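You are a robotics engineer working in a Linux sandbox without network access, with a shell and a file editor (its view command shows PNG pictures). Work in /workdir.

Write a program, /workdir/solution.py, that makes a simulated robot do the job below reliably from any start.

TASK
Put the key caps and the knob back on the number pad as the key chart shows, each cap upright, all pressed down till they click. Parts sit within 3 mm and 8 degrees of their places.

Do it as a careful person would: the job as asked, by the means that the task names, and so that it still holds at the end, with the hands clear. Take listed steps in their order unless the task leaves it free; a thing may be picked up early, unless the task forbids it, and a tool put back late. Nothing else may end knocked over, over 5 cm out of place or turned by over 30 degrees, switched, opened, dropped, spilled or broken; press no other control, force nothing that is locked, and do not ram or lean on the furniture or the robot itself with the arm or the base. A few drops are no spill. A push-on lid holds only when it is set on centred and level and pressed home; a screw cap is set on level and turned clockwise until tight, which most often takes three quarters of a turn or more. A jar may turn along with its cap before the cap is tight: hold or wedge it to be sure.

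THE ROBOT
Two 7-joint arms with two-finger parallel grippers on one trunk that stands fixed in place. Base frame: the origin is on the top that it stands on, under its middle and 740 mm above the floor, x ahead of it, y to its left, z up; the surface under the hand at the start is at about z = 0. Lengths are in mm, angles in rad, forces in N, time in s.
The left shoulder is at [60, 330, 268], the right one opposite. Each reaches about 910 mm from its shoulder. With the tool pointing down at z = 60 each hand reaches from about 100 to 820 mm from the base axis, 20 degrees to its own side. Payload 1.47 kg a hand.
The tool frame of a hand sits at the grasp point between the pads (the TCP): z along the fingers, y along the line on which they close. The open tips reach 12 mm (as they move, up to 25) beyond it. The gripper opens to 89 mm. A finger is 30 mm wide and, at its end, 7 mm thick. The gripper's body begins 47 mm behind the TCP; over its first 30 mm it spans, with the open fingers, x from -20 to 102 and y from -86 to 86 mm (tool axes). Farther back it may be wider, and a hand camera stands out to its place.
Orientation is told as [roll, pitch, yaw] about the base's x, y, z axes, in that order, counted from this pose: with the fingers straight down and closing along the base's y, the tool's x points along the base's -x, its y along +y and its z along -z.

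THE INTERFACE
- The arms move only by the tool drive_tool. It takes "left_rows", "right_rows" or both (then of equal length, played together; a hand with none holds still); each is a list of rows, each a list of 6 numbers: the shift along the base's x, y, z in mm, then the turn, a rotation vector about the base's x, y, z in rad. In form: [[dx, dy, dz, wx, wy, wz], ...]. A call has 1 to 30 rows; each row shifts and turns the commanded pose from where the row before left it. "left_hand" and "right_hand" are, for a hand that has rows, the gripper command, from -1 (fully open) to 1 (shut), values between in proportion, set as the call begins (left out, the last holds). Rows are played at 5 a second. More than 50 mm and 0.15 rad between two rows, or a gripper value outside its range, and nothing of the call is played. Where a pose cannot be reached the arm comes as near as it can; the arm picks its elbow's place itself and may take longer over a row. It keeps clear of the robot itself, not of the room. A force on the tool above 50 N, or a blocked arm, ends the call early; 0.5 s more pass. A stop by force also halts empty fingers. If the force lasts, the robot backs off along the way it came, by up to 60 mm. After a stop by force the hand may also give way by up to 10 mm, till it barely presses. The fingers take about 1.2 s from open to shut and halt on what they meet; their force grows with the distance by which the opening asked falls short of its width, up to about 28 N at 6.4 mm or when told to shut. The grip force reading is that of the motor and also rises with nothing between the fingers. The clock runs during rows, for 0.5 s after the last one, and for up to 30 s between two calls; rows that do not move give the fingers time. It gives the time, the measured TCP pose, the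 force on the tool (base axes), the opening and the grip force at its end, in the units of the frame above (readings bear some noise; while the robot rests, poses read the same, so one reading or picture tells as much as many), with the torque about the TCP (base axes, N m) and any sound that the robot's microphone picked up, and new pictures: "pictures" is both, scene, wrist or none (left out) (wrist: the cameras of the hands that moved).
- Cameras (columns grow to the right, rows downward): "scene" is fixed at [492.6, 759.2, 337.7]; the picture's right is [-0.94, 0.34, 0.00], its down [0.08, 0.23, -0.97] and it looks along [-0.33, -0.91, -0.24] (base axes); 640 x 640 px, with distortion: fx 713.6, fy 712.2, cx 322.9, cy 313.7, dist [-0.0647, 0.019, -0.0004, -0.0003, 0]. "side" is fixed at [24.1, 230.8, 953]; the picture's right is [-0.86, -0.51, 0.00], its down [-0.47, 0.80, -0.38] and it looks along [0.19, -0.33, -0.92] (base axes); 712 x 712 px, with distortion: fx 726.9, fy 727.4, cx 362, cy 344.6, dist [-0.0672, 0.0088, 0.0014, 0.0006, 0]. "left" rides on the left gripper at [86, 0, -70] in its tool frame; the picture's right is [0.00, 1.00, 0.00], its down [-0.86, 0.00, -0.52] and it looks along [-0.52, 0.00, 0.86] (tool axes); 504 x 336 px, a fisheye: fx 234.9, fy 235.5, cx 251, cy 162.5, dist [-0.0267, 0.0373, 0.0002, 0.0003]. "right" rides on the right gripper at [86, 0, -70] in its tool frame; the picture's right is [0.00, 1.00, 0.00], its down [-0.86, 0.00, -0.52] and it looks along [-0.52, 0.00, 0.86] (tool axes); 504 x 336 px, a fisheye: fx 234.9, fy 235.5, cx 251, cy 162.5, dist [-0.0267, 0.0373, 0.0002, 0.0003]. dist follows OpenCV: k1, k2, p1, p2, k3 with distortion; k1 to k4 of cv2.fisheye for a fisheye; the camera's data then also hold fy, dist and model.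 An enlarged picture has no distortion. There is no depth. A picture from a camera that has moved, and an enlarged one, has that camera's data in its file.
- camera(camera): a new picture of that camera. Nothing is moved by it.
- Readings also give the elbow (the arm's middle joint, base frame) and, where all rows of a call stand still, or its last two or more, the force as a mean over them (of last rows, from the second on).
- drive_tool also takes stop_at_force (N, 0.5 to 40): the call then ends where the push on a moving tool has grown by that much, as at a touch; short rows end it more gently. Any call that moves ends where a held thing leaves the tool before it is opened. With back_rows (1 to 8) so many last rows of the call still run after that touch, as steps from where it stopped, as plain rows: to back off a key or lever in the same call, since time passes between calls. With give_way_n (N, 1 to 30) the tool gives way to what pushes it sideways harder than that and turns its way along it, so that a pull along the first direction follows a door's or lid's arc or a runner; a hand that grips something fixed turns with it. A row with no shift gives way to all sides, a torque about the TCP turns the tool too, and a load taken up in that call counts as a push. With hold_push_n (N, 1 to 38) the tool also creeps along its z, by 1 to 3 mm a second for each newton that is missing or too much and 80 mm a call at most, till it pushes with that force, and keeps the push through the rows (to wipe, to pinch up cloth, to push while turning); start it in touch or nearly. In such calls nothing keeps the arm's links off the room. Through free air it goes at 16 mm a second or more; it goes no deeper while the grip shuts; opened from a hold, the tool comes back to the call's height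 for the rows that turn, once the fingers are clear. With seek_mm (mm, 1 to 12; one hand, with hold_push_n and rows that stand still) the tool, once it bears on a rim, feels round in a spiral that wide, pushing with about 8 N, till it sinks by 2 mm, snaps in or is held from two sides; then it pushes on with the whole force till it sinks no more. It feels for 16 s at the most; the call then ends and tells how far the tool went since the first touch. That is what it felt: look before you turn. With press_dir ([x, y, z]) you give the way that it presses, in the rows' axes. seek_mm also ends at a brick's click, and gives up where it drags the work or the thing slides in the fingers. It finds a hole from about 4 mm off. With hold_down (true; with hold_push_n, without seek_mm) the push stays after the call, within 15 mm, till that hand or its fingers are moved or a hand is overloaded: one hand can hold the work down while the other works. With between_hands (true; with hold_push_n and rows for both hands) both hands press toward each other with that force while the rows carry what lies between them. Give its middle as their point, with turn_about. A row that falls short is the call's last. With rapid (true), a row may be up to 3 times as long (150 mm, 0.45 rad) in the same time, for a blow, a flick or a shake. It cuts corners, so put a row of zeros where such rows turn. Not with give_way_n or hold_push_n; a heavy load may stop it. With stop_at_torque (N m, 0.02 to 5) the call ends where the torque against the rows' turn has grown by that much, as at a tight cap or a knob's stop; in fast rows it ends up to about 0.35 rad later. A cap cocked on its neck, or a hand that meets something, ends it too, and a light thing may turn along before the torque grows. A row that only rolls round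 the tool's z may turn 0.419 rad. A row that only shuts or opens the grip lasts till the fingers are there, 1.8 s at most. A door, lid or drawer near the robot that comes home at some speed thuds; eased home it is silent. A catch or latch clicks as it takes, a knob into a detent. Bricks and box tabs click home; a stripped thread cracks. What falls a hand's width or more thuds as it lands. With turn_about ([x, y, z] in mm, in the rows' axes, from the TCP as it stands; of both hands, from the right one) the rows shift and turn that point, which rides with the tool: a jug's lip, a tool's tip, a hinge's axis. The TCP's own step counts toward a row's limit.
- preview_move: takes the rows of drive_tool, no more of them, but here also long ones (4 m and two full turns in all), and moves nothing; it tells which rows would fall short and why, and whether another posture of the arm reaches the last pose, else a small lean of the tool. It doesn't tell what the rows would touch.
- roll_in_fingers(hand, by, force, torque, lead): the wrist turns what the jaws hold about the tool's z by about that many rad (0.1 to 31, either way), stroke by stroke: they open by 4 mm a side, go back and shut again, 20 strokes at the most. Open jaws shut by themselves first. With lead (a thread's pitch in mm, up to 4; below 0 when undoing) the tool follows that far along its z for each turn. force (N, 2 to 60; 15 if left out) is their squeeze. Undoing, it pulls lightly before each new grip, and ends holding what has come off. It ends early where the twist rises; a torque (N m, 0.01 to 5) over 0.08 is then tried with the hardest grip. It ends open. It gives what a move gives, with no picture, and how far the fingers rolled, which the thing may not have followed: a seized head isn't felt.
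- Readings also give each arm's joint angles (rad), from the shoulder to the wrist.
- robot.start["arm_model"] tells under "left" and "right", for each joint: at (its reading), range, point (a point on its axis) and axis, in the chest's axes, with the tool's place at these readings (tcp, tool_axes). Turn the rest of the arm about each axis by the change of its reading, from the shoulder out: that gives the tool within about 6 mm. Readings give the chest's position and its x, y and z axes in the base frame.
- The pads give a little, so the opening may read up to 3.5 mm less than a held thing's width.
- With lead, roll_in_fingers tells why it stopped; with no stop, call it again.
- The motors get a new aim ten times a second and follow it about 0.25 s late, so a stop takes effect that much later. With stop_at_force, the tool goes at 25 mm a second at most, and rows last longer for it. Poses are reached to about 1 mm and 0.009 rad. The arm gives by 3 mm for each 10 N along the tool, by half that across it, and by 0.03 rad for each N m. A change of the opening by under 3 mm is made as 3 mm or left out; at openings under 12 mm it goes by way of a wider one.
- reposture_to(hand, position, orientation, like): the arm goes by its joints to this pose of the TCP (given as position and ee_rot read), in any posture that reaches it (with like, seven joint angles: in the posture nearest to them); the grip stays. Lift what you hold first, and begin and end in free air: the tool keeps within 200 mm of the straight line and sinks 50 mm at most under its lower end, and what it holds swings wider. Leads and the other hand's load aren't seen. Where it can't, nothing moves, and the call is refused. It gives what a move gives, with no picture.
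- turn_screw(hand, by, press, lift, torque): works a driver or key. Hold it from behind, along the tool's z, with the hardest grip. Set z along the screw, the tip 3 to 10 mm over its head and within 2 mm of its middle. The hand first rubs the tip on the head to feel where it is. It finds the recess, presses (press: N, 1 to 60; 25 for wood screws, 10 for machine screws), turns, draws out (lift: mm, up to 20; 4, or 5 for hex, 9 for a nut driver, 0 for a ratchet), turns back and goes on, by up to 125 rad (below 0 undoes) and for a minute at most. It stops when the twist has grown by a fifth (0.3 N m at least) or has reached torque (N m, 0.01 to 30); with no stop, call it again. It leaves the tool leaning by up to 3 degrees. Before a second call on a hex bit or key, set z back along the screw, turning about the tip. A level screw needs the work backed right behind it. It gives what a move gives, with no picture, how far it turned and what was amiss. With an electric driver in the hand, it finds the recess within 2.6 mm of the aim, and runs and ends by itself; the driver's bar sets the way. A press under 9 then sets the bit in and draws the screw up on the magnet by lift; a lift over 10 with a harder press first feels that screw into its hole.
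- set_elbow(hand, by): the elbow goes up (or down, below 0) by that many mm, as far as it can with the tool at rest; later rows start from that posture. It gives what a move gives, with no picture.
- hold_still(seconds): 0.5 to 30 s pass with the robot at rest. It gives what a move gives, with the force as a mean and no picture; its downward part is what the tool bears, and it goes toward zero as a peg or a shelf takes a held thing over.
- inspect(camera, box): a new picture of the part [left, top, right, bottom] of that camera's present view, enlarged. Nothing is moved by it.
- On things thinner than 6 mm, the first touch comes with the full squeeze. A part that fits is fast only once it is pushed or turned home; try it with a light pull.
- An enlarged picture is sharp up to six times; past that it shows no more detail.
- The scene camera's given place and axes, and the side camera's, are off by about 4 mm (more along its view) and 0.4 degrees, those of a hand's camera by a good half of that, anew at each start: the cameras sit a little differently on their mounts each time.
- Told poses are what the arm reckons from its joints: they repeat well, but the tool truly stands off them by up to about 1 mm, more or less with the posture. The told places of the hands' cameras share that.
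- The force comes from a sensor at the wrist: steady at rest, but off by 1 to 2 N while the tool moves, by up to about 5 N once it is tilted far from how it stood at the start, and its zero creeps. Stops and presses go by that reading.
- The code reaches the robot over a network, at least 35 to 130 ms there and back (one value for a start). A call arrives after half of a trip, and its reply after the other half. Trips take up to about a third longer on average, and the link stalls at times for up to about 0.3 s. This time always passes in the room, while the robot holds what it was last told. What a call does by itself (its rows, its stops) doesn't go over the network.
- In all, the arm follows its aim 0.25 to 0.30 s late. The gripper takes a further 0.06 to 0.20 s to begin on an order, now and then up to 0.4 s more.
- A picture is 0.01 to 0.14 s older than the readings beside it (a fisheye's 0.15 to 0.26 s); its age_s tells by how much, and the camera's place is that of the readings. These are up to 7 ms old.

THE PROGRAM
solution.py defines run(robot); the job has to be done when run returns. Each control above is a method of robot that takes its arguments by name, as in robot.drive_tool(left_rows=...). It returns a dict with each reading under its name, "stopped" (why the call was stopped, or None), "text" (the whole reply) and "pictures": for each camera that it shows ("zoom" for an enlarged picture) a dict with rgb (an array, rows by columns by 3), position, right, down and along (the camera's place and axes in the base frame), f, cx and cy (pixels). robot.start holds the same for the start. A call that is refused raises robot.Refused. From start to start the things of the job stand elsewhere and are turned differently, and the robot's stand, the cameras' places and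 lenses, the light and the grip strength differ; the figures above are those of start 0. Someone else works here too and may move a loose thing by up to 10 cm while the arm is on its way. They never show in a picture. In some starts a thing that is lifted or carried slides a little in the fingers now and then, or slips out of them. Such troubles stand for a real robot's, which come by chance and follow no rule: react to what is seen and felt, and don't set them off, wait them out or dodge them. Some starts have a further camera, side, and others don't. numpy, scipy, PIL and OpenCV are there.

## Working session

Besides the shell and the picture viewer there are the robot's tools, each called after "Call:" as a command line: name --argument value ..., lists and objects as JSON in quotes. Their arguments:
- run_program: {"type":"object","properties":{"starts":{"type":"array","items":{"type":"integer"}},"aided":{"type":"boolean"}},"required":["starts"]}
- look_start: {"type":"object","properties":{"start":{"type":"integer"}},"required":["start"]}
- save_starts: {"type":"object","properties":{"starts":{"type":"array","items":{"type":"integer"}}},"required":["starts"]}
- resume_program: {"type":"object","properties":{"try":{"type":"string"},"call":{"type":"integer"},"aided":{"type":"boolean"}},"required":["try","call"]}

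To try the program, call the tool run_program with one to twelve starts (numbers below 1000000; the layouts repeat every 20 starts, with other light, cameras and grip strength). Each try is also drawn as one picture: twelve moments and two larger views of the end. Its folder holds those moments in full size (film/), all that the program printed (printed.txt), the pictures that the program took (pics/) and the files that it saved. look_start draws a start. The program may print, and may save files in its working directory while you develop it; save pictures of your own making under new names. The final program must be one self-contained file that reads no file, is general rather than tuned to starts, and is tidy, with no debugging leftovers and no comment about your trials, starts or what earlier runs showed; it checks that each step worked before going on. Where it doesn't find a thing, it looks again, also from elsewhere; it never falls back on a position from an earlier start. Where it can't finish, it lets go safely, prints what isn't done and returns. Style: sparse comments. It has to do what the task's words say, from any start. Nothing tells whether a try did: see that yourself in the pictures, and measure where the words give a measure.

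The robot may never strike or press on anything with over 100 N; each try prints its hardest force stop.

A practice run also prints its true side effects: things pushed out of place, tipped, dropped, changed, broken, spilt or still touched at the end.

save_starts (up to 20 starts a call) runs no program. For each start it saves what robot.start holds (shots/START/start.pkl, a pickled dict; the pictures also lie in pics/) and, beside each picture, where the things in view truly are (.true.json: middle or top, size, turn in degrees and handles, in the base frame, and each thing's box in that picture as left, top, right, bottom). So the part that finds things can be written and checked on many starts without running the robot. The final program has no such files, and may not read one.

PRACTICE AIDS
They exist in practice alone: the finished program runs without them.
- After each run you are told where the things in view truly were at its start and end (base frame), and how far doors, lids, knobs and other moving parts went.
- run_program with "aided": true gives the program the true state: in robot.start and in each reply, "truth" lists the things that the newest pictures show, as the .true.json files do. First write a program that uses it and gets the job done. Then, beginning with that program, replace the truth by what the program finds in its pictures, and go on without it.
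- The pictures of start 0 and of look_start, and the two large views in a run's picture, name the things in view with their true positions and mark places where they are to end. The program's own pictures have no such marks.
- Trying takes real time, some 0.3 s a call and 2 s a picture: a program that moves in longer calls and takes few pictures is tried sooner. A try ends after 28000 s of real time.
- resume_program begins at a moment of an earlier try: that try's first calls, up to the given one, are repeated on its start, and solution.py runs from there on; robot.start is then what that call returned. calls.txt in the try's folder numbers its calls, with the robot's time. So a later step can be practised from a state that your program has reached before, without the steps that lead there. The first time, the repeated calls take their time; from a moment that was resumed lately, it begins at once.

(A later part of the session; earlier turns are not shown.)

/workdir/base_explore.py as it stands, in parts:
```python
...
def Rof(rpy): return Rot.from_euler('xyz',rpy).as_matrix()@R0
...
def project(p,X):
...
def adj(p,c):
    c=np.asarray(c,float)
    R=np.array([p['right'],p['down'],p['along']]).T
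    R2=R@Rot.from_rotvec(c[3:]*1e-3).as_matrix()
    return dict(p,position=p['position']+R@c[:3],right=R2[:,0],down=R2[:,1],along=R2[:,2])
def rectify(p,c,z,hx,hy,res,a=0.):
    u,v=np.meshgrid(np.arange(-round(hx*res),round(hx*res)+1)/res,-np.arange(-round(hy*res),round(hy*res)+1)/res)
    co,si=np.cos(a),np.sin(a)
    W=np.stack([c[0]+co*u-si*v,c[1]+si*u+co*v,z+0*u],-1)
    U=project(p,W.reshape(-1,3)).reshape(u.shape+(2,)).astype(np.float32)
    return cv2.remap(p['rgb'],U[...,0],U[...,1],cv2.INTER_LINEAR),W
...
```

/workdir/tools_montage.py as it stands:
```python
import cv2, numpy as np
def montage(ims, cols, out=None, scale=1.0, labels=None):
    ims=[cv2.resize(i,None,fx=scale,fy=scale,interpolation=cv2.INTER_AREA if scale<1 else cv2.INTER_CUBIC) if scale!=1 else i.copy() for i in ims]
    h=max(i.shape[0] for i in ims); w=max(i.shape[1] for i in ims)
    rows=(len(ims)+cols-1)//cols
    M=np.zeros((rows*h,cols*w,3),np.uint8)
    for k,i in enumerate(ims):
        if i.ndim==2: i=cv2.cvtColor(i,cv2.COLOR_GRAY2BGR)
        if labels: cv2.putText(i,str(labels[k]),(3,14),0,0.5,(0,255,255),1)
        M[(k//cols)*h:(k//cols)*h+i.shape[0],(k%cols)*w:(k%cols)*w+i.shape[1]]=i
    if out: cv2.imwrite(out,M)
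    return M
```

View /workdir/tmp/a.png

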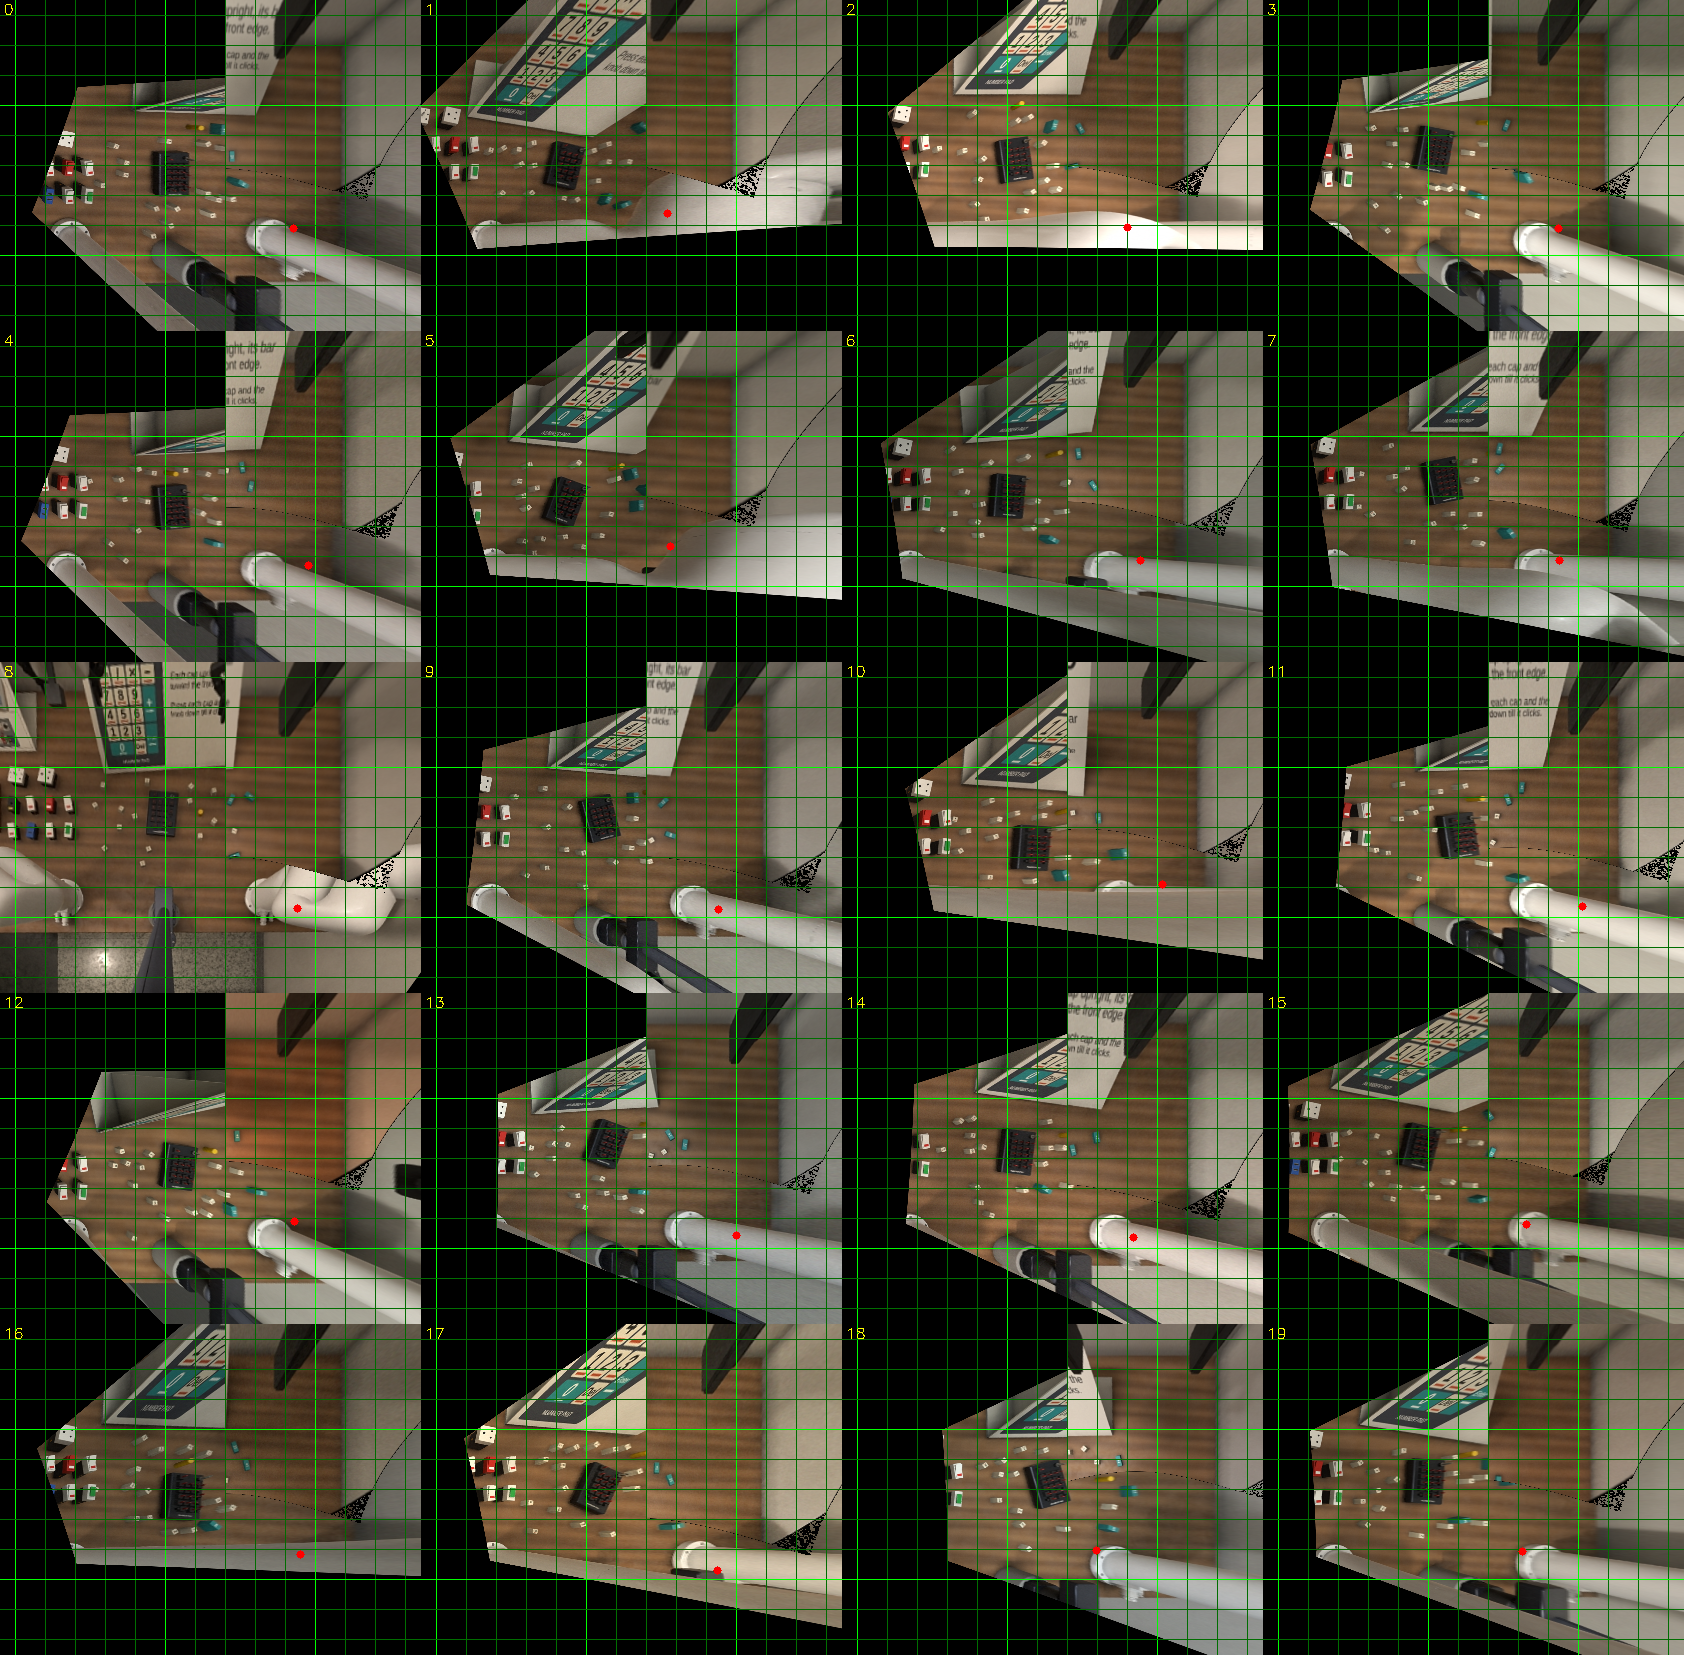

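```bash
cd /workdir; cat > tmp/ik.py <<'E'
import sys; sys.path.insert(0,'.')
from base_explore import *
np.set_printoptions(precision=3,suppress=True,linewidth=150)
d=pickle.load(open('shots/0/start.pkl','rb'))
class Arm:
    def __init__(s,m):
        s.at=np.array(m['at']); s.P=np.array(m['point'])+[0,0,268]; s.A=np.array(m['axis']); s.A/=np.linalg.norm(s.A,axis=1)[:,None]
        s.tcp=np.array(m['tcp'])+[0,0,268]; s.R=np.array(m['tool_axes']).T; s.range=np.array(m['range'])
    def fk(s,q):
        R=np.eye(3); t=np.zeros(3); P=[];A=[]
        Rs=Rot.from_rotvec(s.A*(q-s.at)[:,None]).as_matrix()
        for i in range(7):
            P.append(R@s.P[i]+t); A.append(R@s.A[i])
            t=t+R@(s.P[i]-Rs[i]@s.P[i]); R=R@Rs[i]
        return R@s.tcp+t,R@s.R,np.array(P),np.array(A)
    def follow(s,q,p,R,n=20,W=np.ones(7)):
        p0,Ra,_,_=s.fk(q); w=Rot.from_matrix(R@Ra.T).as_rotvec()
        for k in list(range(1,n+1))+[n,n]:
            pt=p0+(p-p0)*k/n; Rt=Rot.from_rotvec(w*k/n).as_matrix()@Ra
            pc,Rc,P,A=s.fk(q)
            J=np.r_[np.cross(A,pc-P).T/1000,A.T]
            e=np.r_[(pt-pc)/1000,Rot.from_matrix(Rt@Rc.T).as_rotvec()]
            q=q+W*(np.linalg.pinv(J*W)@e)
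        return q
if __name__=='__main__':
    a=Arm(d['arm_model']['right'])
    L=[l[4] for l in pickle.load(open('runs/007_start0/log.pkl','rb')) if l[0]=='full']
    for l0,l1 in zip(L,L[1:]):
        q0=np.array(l0['right_joint angles']); q1=np.array(l1['right_joint angles'])
        q=a.follow(q0,np.array(l1['right_position']),Rof(l1['right_ee_rot']))
        print(q1,(q-q1),a.fk(q1)[0]-l1['right_position'])
    p,R,P,A=a.fk(np.zeros(7)); print(P,A,p,R)
    p,R,P,A=Arm(d['arm_model']['left']).fk(np.zeros(7)); print(P,A,p,R)
E
python3 tmp/ik.py
```

```text
[ 1.433  0.052 -0.888  2.335  0.066  0.777 -2.646] [ 0.052  0.005 -0.053  0.001  0.008 -0.001 -0.006] [-0.028  0.329  0.422]
[ 1.485  0.194 -0.923  2.231  0.213  0.805 -2.419] [-0.045 -0.011  0.047  0.    -0.02  -0.002  0.015] [ 0.277 -0.235 -0.122]
[ 1.426 -0.042 -1.004  2.405 -0.049  0.759 -2.381] [ 0.03  -0.002 -0.029  0.    -0.002 -0.002  0.001] [-0.139 -0.578 -0.005]
[ 1.438 -0.195 -1.016  2.492 -0.246  0.77  -2.529] [-0.031  0.011  0.031  0.     0.018 -0.003 -0.014] [ 0.056 -0.251  0.2  ]
[ 1.239 -0.419 -0.935  2.632 -0.463  0.819 -2.464] [ 0.002 -0.002 -0.003  0.001 -0.002 -0.    -0.   ] [0.042 0.261 0.133]
[ 1.021 -0.684 -0.646  2.868 -0.508  0.913 -2.332] [ 0.063 -0.028 -0.064 -0.006 -0.054  0.024  0.044] [-0.113 -0.339  0.04 ]
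[ 1.044 -0.757 -0.545  2.93  -0.473  0.941 -2.231] [ 0.002 -0.002 -0.002  0.    -0.002  0.001  0.001] [0.267 0.05  0.069]
[ 1.203 -0.625 -0.459  2.882 -0.346  0.862 -2.089] [ 0.003 -0.001 -0.005  0.    -0.001  0.001  0.001] [0.297 0.014 0.134]
[ 1.281 -0.443 -0.483  2.761 -0.279  0.798 -2.105] [ 0.001  0.    -0.003 -0.    -0.002  0.001  0.001] [-0.226  0.628  0.318]
[ 0.888 -0.749  0.216  2.978  0.192  0.911  0.387] [ 0.004  0.001 -0.003 -0.    -0.003 -0.002  0.003] [ 0.144 -0.543 -0.125]
[ 0.859 -0.281  0.393  2.651  0.148  0.759  0.586] [ 0.007  0.001 -0.008  0.001 -0.002  0.     0.003] [-0.003  0.381  0.287]
[ 0.853 -0.223  0.41   2.601  0.136  0.745  0.611] [ 0.002  0.001 -0.002 -0.001 -0.001 -0.001  0.001] [-0.06  -0.362 -0.11 ]
[ 0.836 -0.023  0.468  2.4    0.009  0.764  0.754] [ 0.008  0.    -0.01   0.     0.     0.001 -0.001] [-0.455  0.623  0.322]
[ 0.833 -0.054  0.461  2.436  0.042  0.756  0.721] [ 0.    -0.001 -0.     0.002  0.    -0.001 -0.001] [0.209 0.624 0.504]
[ 0.714  0.67   0.599  1.534 -0.405  1.068 -1.728] [-0.01   0.006  0.014 -0.001 -0.01   0.004  0.005] [0.008 0.164 0.493]
[ 0.515  0.489  0.634  1.819 -0.351  0.944 -1.84 ] [ 0.003 -0.002 -0.005 -0.     0.002 -0.    -0.001] [-0.818  0.356 -0.342]
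[ 0.497  0.552  0.607  1.719 -0.368  0.991 -1.902] [ 0.002 -0.001 -0.    -0.     0.001  0.001 -0.001] [ 0.865 -0.488 -0.698]
[ 0.565  0.733  0.56   1.417 -0.41   1.101 -1.946] [ 0.001  0.001 -0.003  0.001  0.001 -0.001 -0.001] [-0.232  0.498  1.006]
[ 0.349  0.056  0.398  2.32  -0.028  0.768 -0.808] [ 0.007  0.    -0.008 -0.001  0.001 -0.    -0.   ] [-0.484  0.204 -0.106]
[ 0.248 -0.215  0.257  2.602  0.077  0.752 -1.133] [ 0.001 -0.    -0.001  0.    -0.001 -0.     0.001] [-0.158  0.251 -0.068]
[ 0.305  0.11   0.269  2.248 -0.038  0.794 -1.944] [-0.004 -0.001  0.003  0.001 -0.002 -0.    -0.001] [-0.199  0.557 -0.066]
[ 0.216 -0.038  0.197  2.424  0.01   0.749 -2.133] [ 0.003  0.    -0.002 -0.001  0.001  0.    -0.001] [ 0.057 -0.4   -0.073]
[ 0.126 -0.368  0.218  2.738  0.113  0.764 -1.325] [-0.008 -0.001  0.007  0.     0.005  0.001 -0.003] [0.066 0.466 0.007]
[ 0.084 -0.532  0.119  2.862  0.086  0.808 -1.443] [-0.004 -0.001  0.004  0.002  0.003 -0.001 -0.003] [0.403 0.254 0.464]
[ 0.182 -1.005  0.136  3.089  0.129  1.063 -1.379] [-0.008 -0.001  0.008 -0.     0.007  0.001 -0.007] [-0.088  0.314 -0.15 ]
[ 0.26  -1.339  0.417  3.159  0.421  1.321 -1.319] [ 0.131  0.036 -0.164  0.012 -0.164 -0.046  0.131] [0.537 0.284 0.32 ]
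[ 0.34  -1.143  0.552  3.081  0.541  1.196 -1.197] [-0.009 -0.006  0.011 -0.002  0.01   0.005 -0.007] [-0.168 -0.369 -0.39 ]
[ 0.265 -0.916  0.648  2.974  0.586  1.054 -1.19 ] [ 0.008  0.004 -0.008  0.    -0.008 -0.006  0.007] [-0.336 -0.257 -0.222]
[ 0.312 -1.002  0.841  2.925  0.757  1.154 -0.66 ] [ 0.003  0.003 -0.001 -0.    -0.002 -0.002  0.003] [ 0.376 -0.053  0.265]
[ 0.037 -0.672  1.194  2.599  0.768  0.99  -0.49 ] [-0.003 -0.003  0.001 -0.     0.001  0.003 -0.002] [-0.519  0.48  -0.039]
[-0.028 -0.628  1.265  2.539  0.749  0.972 -0.454] [-0.005 -0.005  0.004 -0.     0.004  0.003 -0.003] [-0.191  0.519  0.505]
[-0.262 -0.571  1.51   2.367  0.717  0.946 -0.37 ] [ 0.002 -0.    -0.     0.     0.001 -0.001 -0.   ] [ 0.493 -0.282 -0.046]
[-0.227 -0.562  1.47   2.389  0.71   0.955 -0.387] [-0.003 -0.002  0.001 -0.001  0.002  0.002 -0.002] [-0.329  0.066  0.15 ]
[-0.972 -0.656  2.033  1.878  0.689  1.047 -0.796] [ 0.001 -0.005 -0.004 -0.001  0.004  0.003 -0.002] [-0.517  0.188  0.377]
[-0.878 -0.529  1.892  2.105  0.621  0.96  -0.904] [-0.     0.003  0.001  0.001 -0.001 -0.004  0.001] [-0.003 -0.325 -0.06 ]
[-1.021 -0.567  1.943  2.033  0.639  0.99  -0.977] [ 0.002  0.002 -0.     0.003 -0.    -0.003 -0.001] [0.329 0.191 0.206]
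[-1.276 -0.707  2.072  1.791  0.7    1.077 -1.03 ] [ 0.     0.001  0.001  0.    -0.001 -0.002 -0.   ] [ 0.143 -0.48  -0.242]
[[  60.    -330.     268.   ]
 [  60.    -330.     268.   ]
 [  59.983 -329.982  561.008]
 [ 112.517 -329.987  560.987]
 [  34.996 -329.933  903.457]
 [  34.996 -329.933  903.457]
 [ -41.025 -330.05  1000.393]] [[ 0.  0.  1.]
 [-0.  1.  0.]
 [ 0. -0.  1.]
 [-0.  1.  0.]
 [-0. -0.  1.]
 [-0.  1.  0.]
 [-0. -0.  1.]] [ -41.102 -330.114 1150.193] [[-1.  0. -0.]
 [-0. -1. -0.]
 [-0. -0.  1.]]
[[  60.     330.     268.   ]
 [  60.     330.     268.   ]
 [  59.984  329.958  561.05 ]
 [ 112.526  330.047  561.029]
 [  34.971  329.949  903.491]
 [  34.971  329.949  903.491]
 [ -41.04   330.029 1000.57 ]] [[ 0.  0. -1.]
 [-0.  1.  0.]
 [ 0. -0. -1.]
 [-0.  1.  0.]
 [ 0.  0. -1.]
 [-0.  1.  0.]
 [ 0.  0. -1.]] [ -41.07   330.112 1150.27 ] [[-1.  0. -0.]
 [-0. -1. -0.]
 [-0. -0.  1.]]
```

```bash
cd /workdir; cat > tmp/caps.py <<'E'
import sys; sys.path.insert(0,'.'); sys.path.insert(0,'tmp')
from ik import *
from tools_montage import *
# capsules at zero posture relative to the shoulder axis: (link, a, b, r)
CAPS=[(1,(0,0,268),(0,75,268),50),(2,(0,80,268),(0,70,400),48),(2,(0,70,400),(0,0,410),48),(3,(0,0,430),(52,0,561),50),(4,(52,0,561),(52,-75,561),46),(4,(52,-75,561),(-25,-10,740),42),(5,(-25,0,740),(-25,0,903),45),(6,(-25,0,903),(-101,0,903),45),(6,(-101,0,880),(-101,0,1000),45)]
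def frames(a,q):
    R=np.eye(3); t=np.zeros(3); out=[(R,t)]
    Rs=Rot.from_rotvec(a.A*(q-a.at)[:,None]).as_matrix()
    for i in range(7):
        t=t+R@(a.P[i]-Rs[i]@a.P[i]); R=R@Rs[i]; out.append((R,t))
    return out
ims=[]
for s,c in [(0,'scene'),(3,'scene'),(8,'scene'),(2,'side'),(15,'side'),(6,'side')]:
    d=pickle.load(open(f'shots/{s}/start.pkl','rb')); p=d['pictures'][c]; im=p['rgb'][...,::-1].copy()
    for h,sg in(('right',-1),('left',1)):
        a=Arm(d['arm_model'][h]); F0=frames(a,np.zeros(7)); F=frames(a,a.at)
        for k,A,B,r in CAPS:
            X=np.linspace(A,B,5)+[60,330*sg,0]
            X=(X-F0[k][1])@F0[k][0]; X=X@F[k][0].T+F[k][1]
            for x in X:
                z=(x-p['position'])@p['along']
                if z>100:
                    u=project(p,x)[0]
                    if abs(u).max()<2000: cv2.circle(im,(int(u[0]),int(u[1])),int(r*p['f']/z),[(0,0,255),(0,255,0),(255,0,0)][k%3],1)
    ims.append(cv2.resize(im,(640,640)))
montage(ims,3,'tmp/a.png')
E
python3 tmp/caps.py
```

```text
(no output)
```

View /workdir/tmp/a.png

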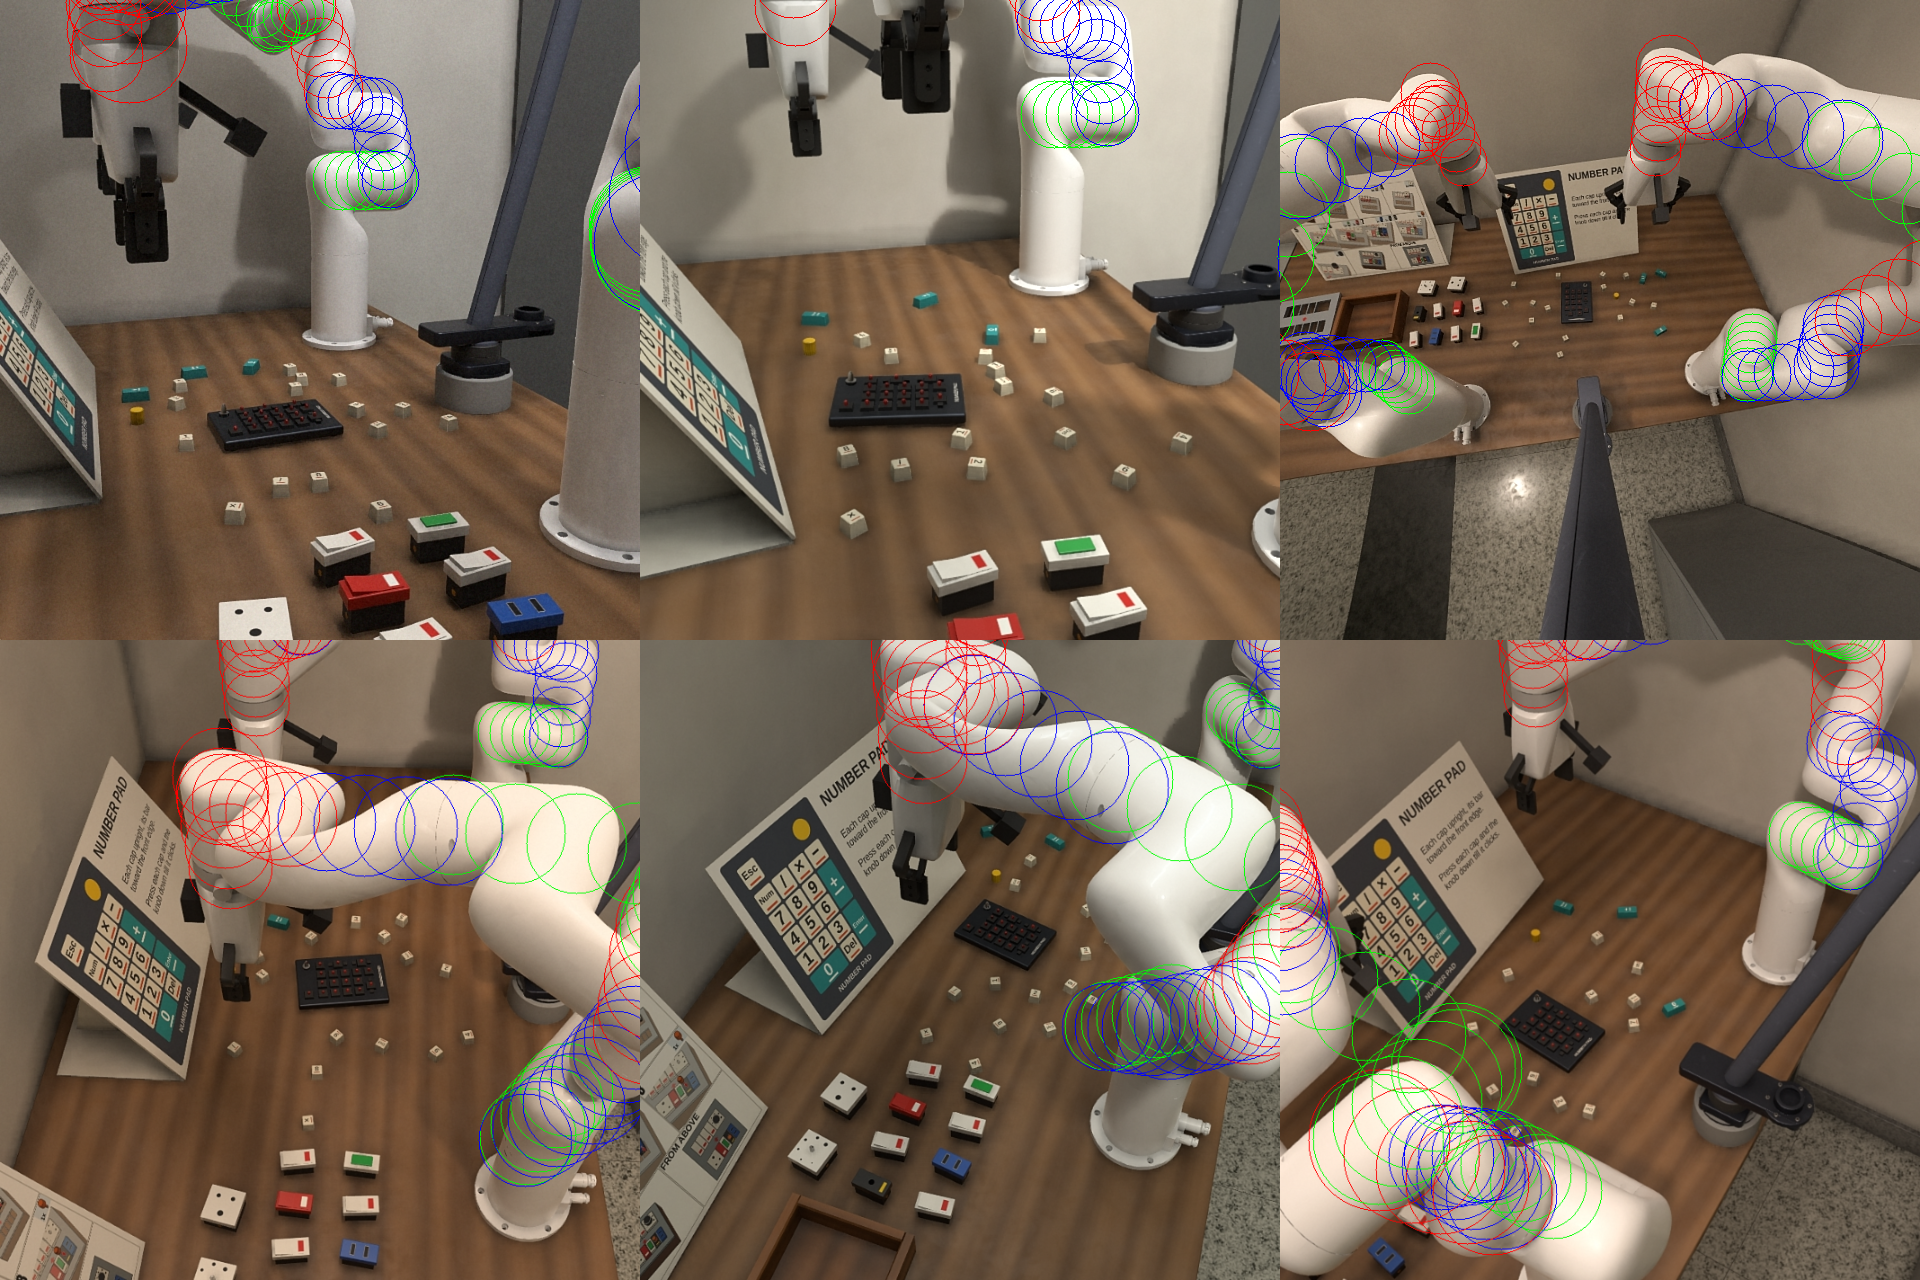

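```bash
cd /workdir; cat > tmp/tmpl.py <<'E'
import sys; sys.path.insert(0,'.')
from base_explore import *
from tools_montage import *
exec([l for l in open('runs/007_start0/solution.py') if l.startswith('CAPS')][0])
L=pickle.load(open('runs/007_start0/log.pkl','rb'))
cal=pickle.load(open('tmp/ba.pkl','rb'))[0][:6]
Z=13.6
def ink(im,teal,res):
    k=cv2.getStructuringElement(cv2.MORPH_ELLIPSE,(int(3*res)|1,)*2)
    if teal:
        g=im[...,0].astype(np.float32); o=cv2.morphologyEx(cv2.GaussianBlur(g,(0,0),0.7),cv2.MORPH_OPEN,k); return g-o
    g=im[...,1].astype(np.float32); c=cv2.morphologyEx(cv2.GaussianBlur(g,(0,0),0.7),cv2.MORPH_CLOSE,k); return c-g
def bar(p,c,teal,z):
    res=12
    im,W=rectify(p,c,z,14,14,res)
    k=ink(im,teal,res); f=im.astype(float)
    m=(k>0.5*np.percentile(k,99.3)).astype(np.uint8)
    n,lab,st,ce=cv2.connectedComponentsWithStats(m)
    best=None
    for i in range(1,n):
        mm=lab==i
        if not 7<st[i,4]/res**2<15: continue
        if not teal and (f[mm][:,0].mean()<1.5*f[mm][:,1].mean()): continue
        mm=cv2.dilate(mm.astype(np.uint8),np.ones((7,7)))>0
        w=np.clip(k[mm]/np.percentile(k[lab==i],70),0,1); w[w<0.12]=0; X=W[mm][:,:2]
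        mu=w@X/w.sum(); C=(X-mu).T@((X-mu)*w[:,None])/w.sum(); ev,V=np.linalg.eigh(C)
        l=np.sqrt(12*ev)
        if l[0]<2 and 7.5<l[1]<9.5: best=(mu,V[:,1],l)
    mu,d,l=best
    up=np.array([-d[1],d[0]])
    if (np.array(c)-mu)@up<0: d=-d; up=-up
    return mu,np.arctan2(d[1],d[0]),l
out={}; allim=[]
for l in L:
    n=l[0]
    if n in('full','knob'): continue
    p=adj(l[3],cal); teal=n in('+','Enter','0')
    mu,a,ll=bar(p,CAPS[n],teal,Z)
    up=np.array([-np.sin(a),np.cos(a)]); c=mu+4.6*up
    print(n,c.round(2),np.degrees(a).round(2),ll.round(2))
    out.setdefault(n,[]).append((p,c,a))
pickle.dump(out,open('tmp/capposes.pkl','wb'))
ims=[]
for grp in ([n for n in out if n not in('+','Enter','0')],['+','Enter'],['0']):
    A=[rectify(p,c,Z,20,20,12,a)[0].astype(float) for n in grp for p,c,a in out[n]]
    G=[np.hypot(cv2.Sobel(np.log(x.mean(2)+5),-1,1,0),cv2.Sobel(np.log(x.mean(2)+5),-1,0,1)) for x in A]
    M=np.mean(A,0); ims.append(M.astype(np.uint8)[...,::-1].copy()); g=np.mean(G,0); ims.append(np.clip(g*300,0,255).astype(np.uint8))
    for name,prof in(('u',g[200:280].mean(0)),('v',g[:,200:280].mean(1))):
        pk=[i for i in range(1,480) if prof[i]>prof[i-1] and prof[i]>prof[i+1] and prof[i]>0.12]
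        print(name,[(round(float((i-240+(prof[i-1]-prof[i+1])/(2*(prof[i-1]-2*prof[i]+prof[i+1])))/12),2),round(float(prof[i]),2)) for i in pk if abs(i-240)>70])
montage(ims,3,'tmp/a.png')
E
python3 tmp/tmpl.py
```

```text
1 [381.54  23.19] 171.46 [1.25 8.37]
Esc [ 372.29 -103.65] -57.34 [1.24 8.39]
+ [ 419.06 -152.81] -92.83 [1.35 8.55]
- [ 356.92 -169.69] -174.07 [1.25 8.39]
Enter [ 328.17 -219.8 ] -88.3 [1.33 8.52]
0 [ 242.51 -218.05] -121.41 [1.38 8.57]
5 [ 192.62 -186.53] 11.25 [1.25 8.39]
3 [ 190.64 -140.03] 169.23 [1.25 8.38]
Num [ 211.31 -105.24] -91.7 [1.24 8.38]
7 [ 142.71 -122.48] 10.92 [1.25 8.32]
6 [164.04  -7.03] -62.76 [1.27 8.36]
2 [109.36  13.44] -156.4 [1.26 8.3 ]
4 [76.27 70.17] 100.18 [1.27 8.35]
Del [165.62  60.56] 20.23 [1.26 8.38]
9 [240.55 234.86] -177.23 [1.25 8.38]
8 [273.74 161.46] 171.72 [1.25 8.37]
/ [312.45 158.74] 163.66 [1.25 8.37]
x [366.03 192.38] -114.13 [1.24 8.36]
1 [382.65  23.68] 171.45 [1.25 8.38]
Esc [ 373.39 -103.57] -57.35 [1.24 8.38]
+ [ 418.58 -152.28] -92.91 [1.35 8.53]
- [ 357.85 -169.41] -174.08 [1.24 8.39]
Enter [ 329.12 -219.78] -88.33 [1.34 8.5 ]
0 [ 243.7  -218.16] -121.46 [1.39 8.57]
5 [ 194.1 -186.9] 11.15 [1.24 8.35]
3 [ 191.99 -140.16] 169.15 [1.24 8.35]
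Num [ 212.65 -105.08] -91.7 [1.24 8.41]
7 [ 142.65 -122.4 ] 10.88 [1.25 8.36]
6 [163.89  -6.9 ] -62.59 [1.25 8.36]
2 [109.18  13.75] -156.48 [1.24 8.32]
4 [75.58 70.59] 100.23 [1.27 8.33]
Del [165.31  60.85] 20.18 [1.25 8.35]
9 [241.97 234.84] -177.31 [1.25 8.42]
8 [275.34 161.32] 171.7 [1.25 8.4 ]
/ [314.   158.88] 163.67 [1.25 8.43]
x [367.92 192.39] -114.21 [1.26 8.45]
u [(-7.9, 0.18), (-7.33, 0.81), (-6.82, 0.34), (6.79, 0.32), (7.39, 0.95)]
v [(-8.34, 0.13), (-7.53, 0.96), (-6.96, 0.33), (6.65, 0.27), (7.2, 0.83), (7.75, 0.12)]
u [(-10.8, 0.14), (-10.4, 0.26), (-9.39, 0.12), (-8.18, 0.17), (-7.45, 0.64), (-6.8, 0.24), (6.76, 0.64), (7.3, 0.63), (8.28, 0.18)]
v [(-17.02, 0.16), (-16.47, 0.54), (16.2, 0.32), (16.92, 0.61), (19.11, 0.26)]
u [(-19.03, 0.13), (-16.96, 0.43), (-16.33, 0.36), (16.33, 0.63), (16.92, 0.52)]
v [(-7.49, 0.69), (-6.96, 0.7), (6.6, 0.34), (7.24, 0.86), (9.14, 0.42), (9.69, 0.5)]
```

View /workdir/tmp/a.png

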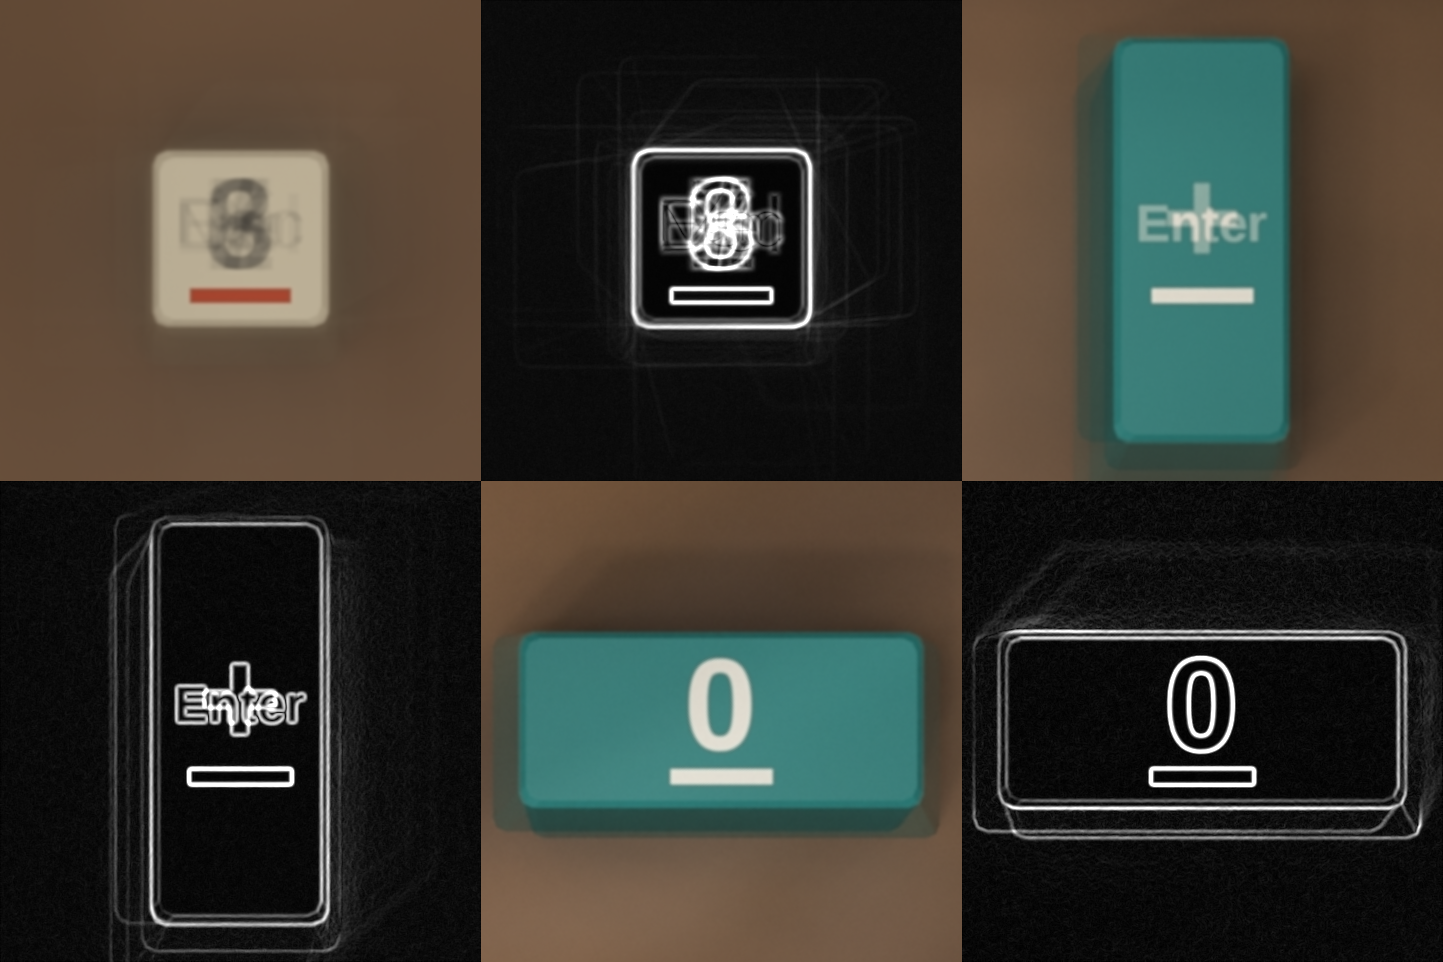

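```bash
cd /workdir; cat > tmp/mk_templates.py <<'E'
import sys; sys.path.insert(0,'.')
from base_explore import *
from tools_montage import *
import zlib,base64
out=pickle.load(open('tmp/capposes.pkl','rb'))
names=['Esc','Num','/','x','-','7','8','9','4','5','6','1','2','3','Del','+','Enter','0']
res=12; T=[]
for n in names:
    acc=[]
    for p,c,a in out[n]:
        up=np.array([-np.sin(a),np.cos(a)]); c=c+0.16*up
        im=rectify(p,c,13.6,9,9,res,a)[0].astype(np.float32)
        k=cv2.getStructuringElement(cv2.MORPH_ELLIPSE,(37,37))
        if n in('+','Enter','0'):
            g=im[...,0]; b=cv2.morphologyEx(cv2.GaussianBlur(g,(0,0),1.5),cv2.MORPH_OPEN,k); d=(g/b-1)
        else:
            g=im[...,1]; b=cv2.morphologyEx(cv2.GaussianBlur(g,(0,0),1.5),cv2.MORPH_CLOSE,k); d=1-g/b
        d=d[108-66:108+36,108-72:108+72]
        d=np.clip((d/np.percentile(d[d>0.5*d.max()],80)-0.06)/0.94,0,1)
        # pixel centres sit half a pixel off the 3 px/mm grid
        acc.append(d)
    d=np.mean(acc,0)
    d=cv2.warpAffine(d,np.float32([[1,0,-0.5],[0,1,-0.5]]),d.shape[::-1])
    T.append(cv2.resize(d[2:98],(36,24),interpolation=cv2.INTER_AREA))
T=np.array(T); Q=np.round(T*7).astype(np.uint8)
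print(T.shape, 'rows v from', (66-2-2)/12,'step -1/3; cols u from',(-72+2)/12)
s=base64.b85encode(zlib.compress(Q.tobytes(),9)).decode(); print(len(s))
open('tmp/glyphs.txt','w').write('\n'.join(s[i:i+96] for i in range(0,len(s),96)))
montage([(q*36).astype(np.uint8) for q in Q],6,'tmp/a.png',scale=6)
# principal point convention
L=pickle.load(open('runs/005_start0/log.pkl','rb'))
for i in range(1,32,4):
    for j,c in((1,[300,-10]),(2,[240,-10])):
        a=rectify(L[i][3],c,17,15,15,8)[0][...,0].astype(np.float32); b=rectify(L[i+j][3],c,17,15,15,8)[0][...,0].astype(np.float32)
        w=np.eye(2,3,dtype=np.float32); cv2.findTransformECC(a,b,w,cv2.MOTION_TRANSLATION)
        print(np.round(w[:,2]/8,2),L[i][3]['f'],L[i+j][3]['f'],np.round(L[i][3]['right'],2))
E
python3 tmp/mk_templates.py
```

```text
(18, 24, 36) rows v from 5.166666666666667 step -1/3; cols u from -5.833333333333333
2245
[ 0.05 -0.04] 482.5 1235.9 [0. 1. 0.]
[ 0.07 -0.09] 482.5 1224.6 [0. 1. 0.]
[-0.02 -0.02] 483.2 1244.2 [-0.  1.  0.]
[-0.   -0.03] 483.2 1232.7 [-0.  1.  0.]
[-0.01 -0.07] 483.2 1232.7 [-0.78  0.62 -0.  ]
[-0.01 -0.03] 483.2 1227.8 [-0.78  0.62 -0.  ]
[-0.03 -0.07] 482.5 1223.0 [-0.78  0.62  0.  ]
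[ 0.01 -0.17] 482.5 1221.4 [-0.78  0.62  0.  ]
[-0.11 -0.09] 482.5 1221.4 [-1.   -0.   -0.01]
[-0.16 -0.03] 482.5 1219.8 [-1.   -0.   -0.01]
[-0.14  0.13] 481.2 1227.8 [-1.   -0.01 -0.01]
[-0.18  0.31] 481.2 1247.5 [-1.   -0.01 -0.01]
[ 0.05 -0.06] 482.5 1245.9 [-0.48  0.88 -0.  ]
[ 0.07 -0.01] 482.5 1244.2 [-0.48  0.88 -0.  ]
[0.05 0.05] 483.2 1239.3 [0.71 0.7  0.  ]
[ 0.05 -0.  ] 483.2 1223.0 [0.71 0.7  0.  ]
```

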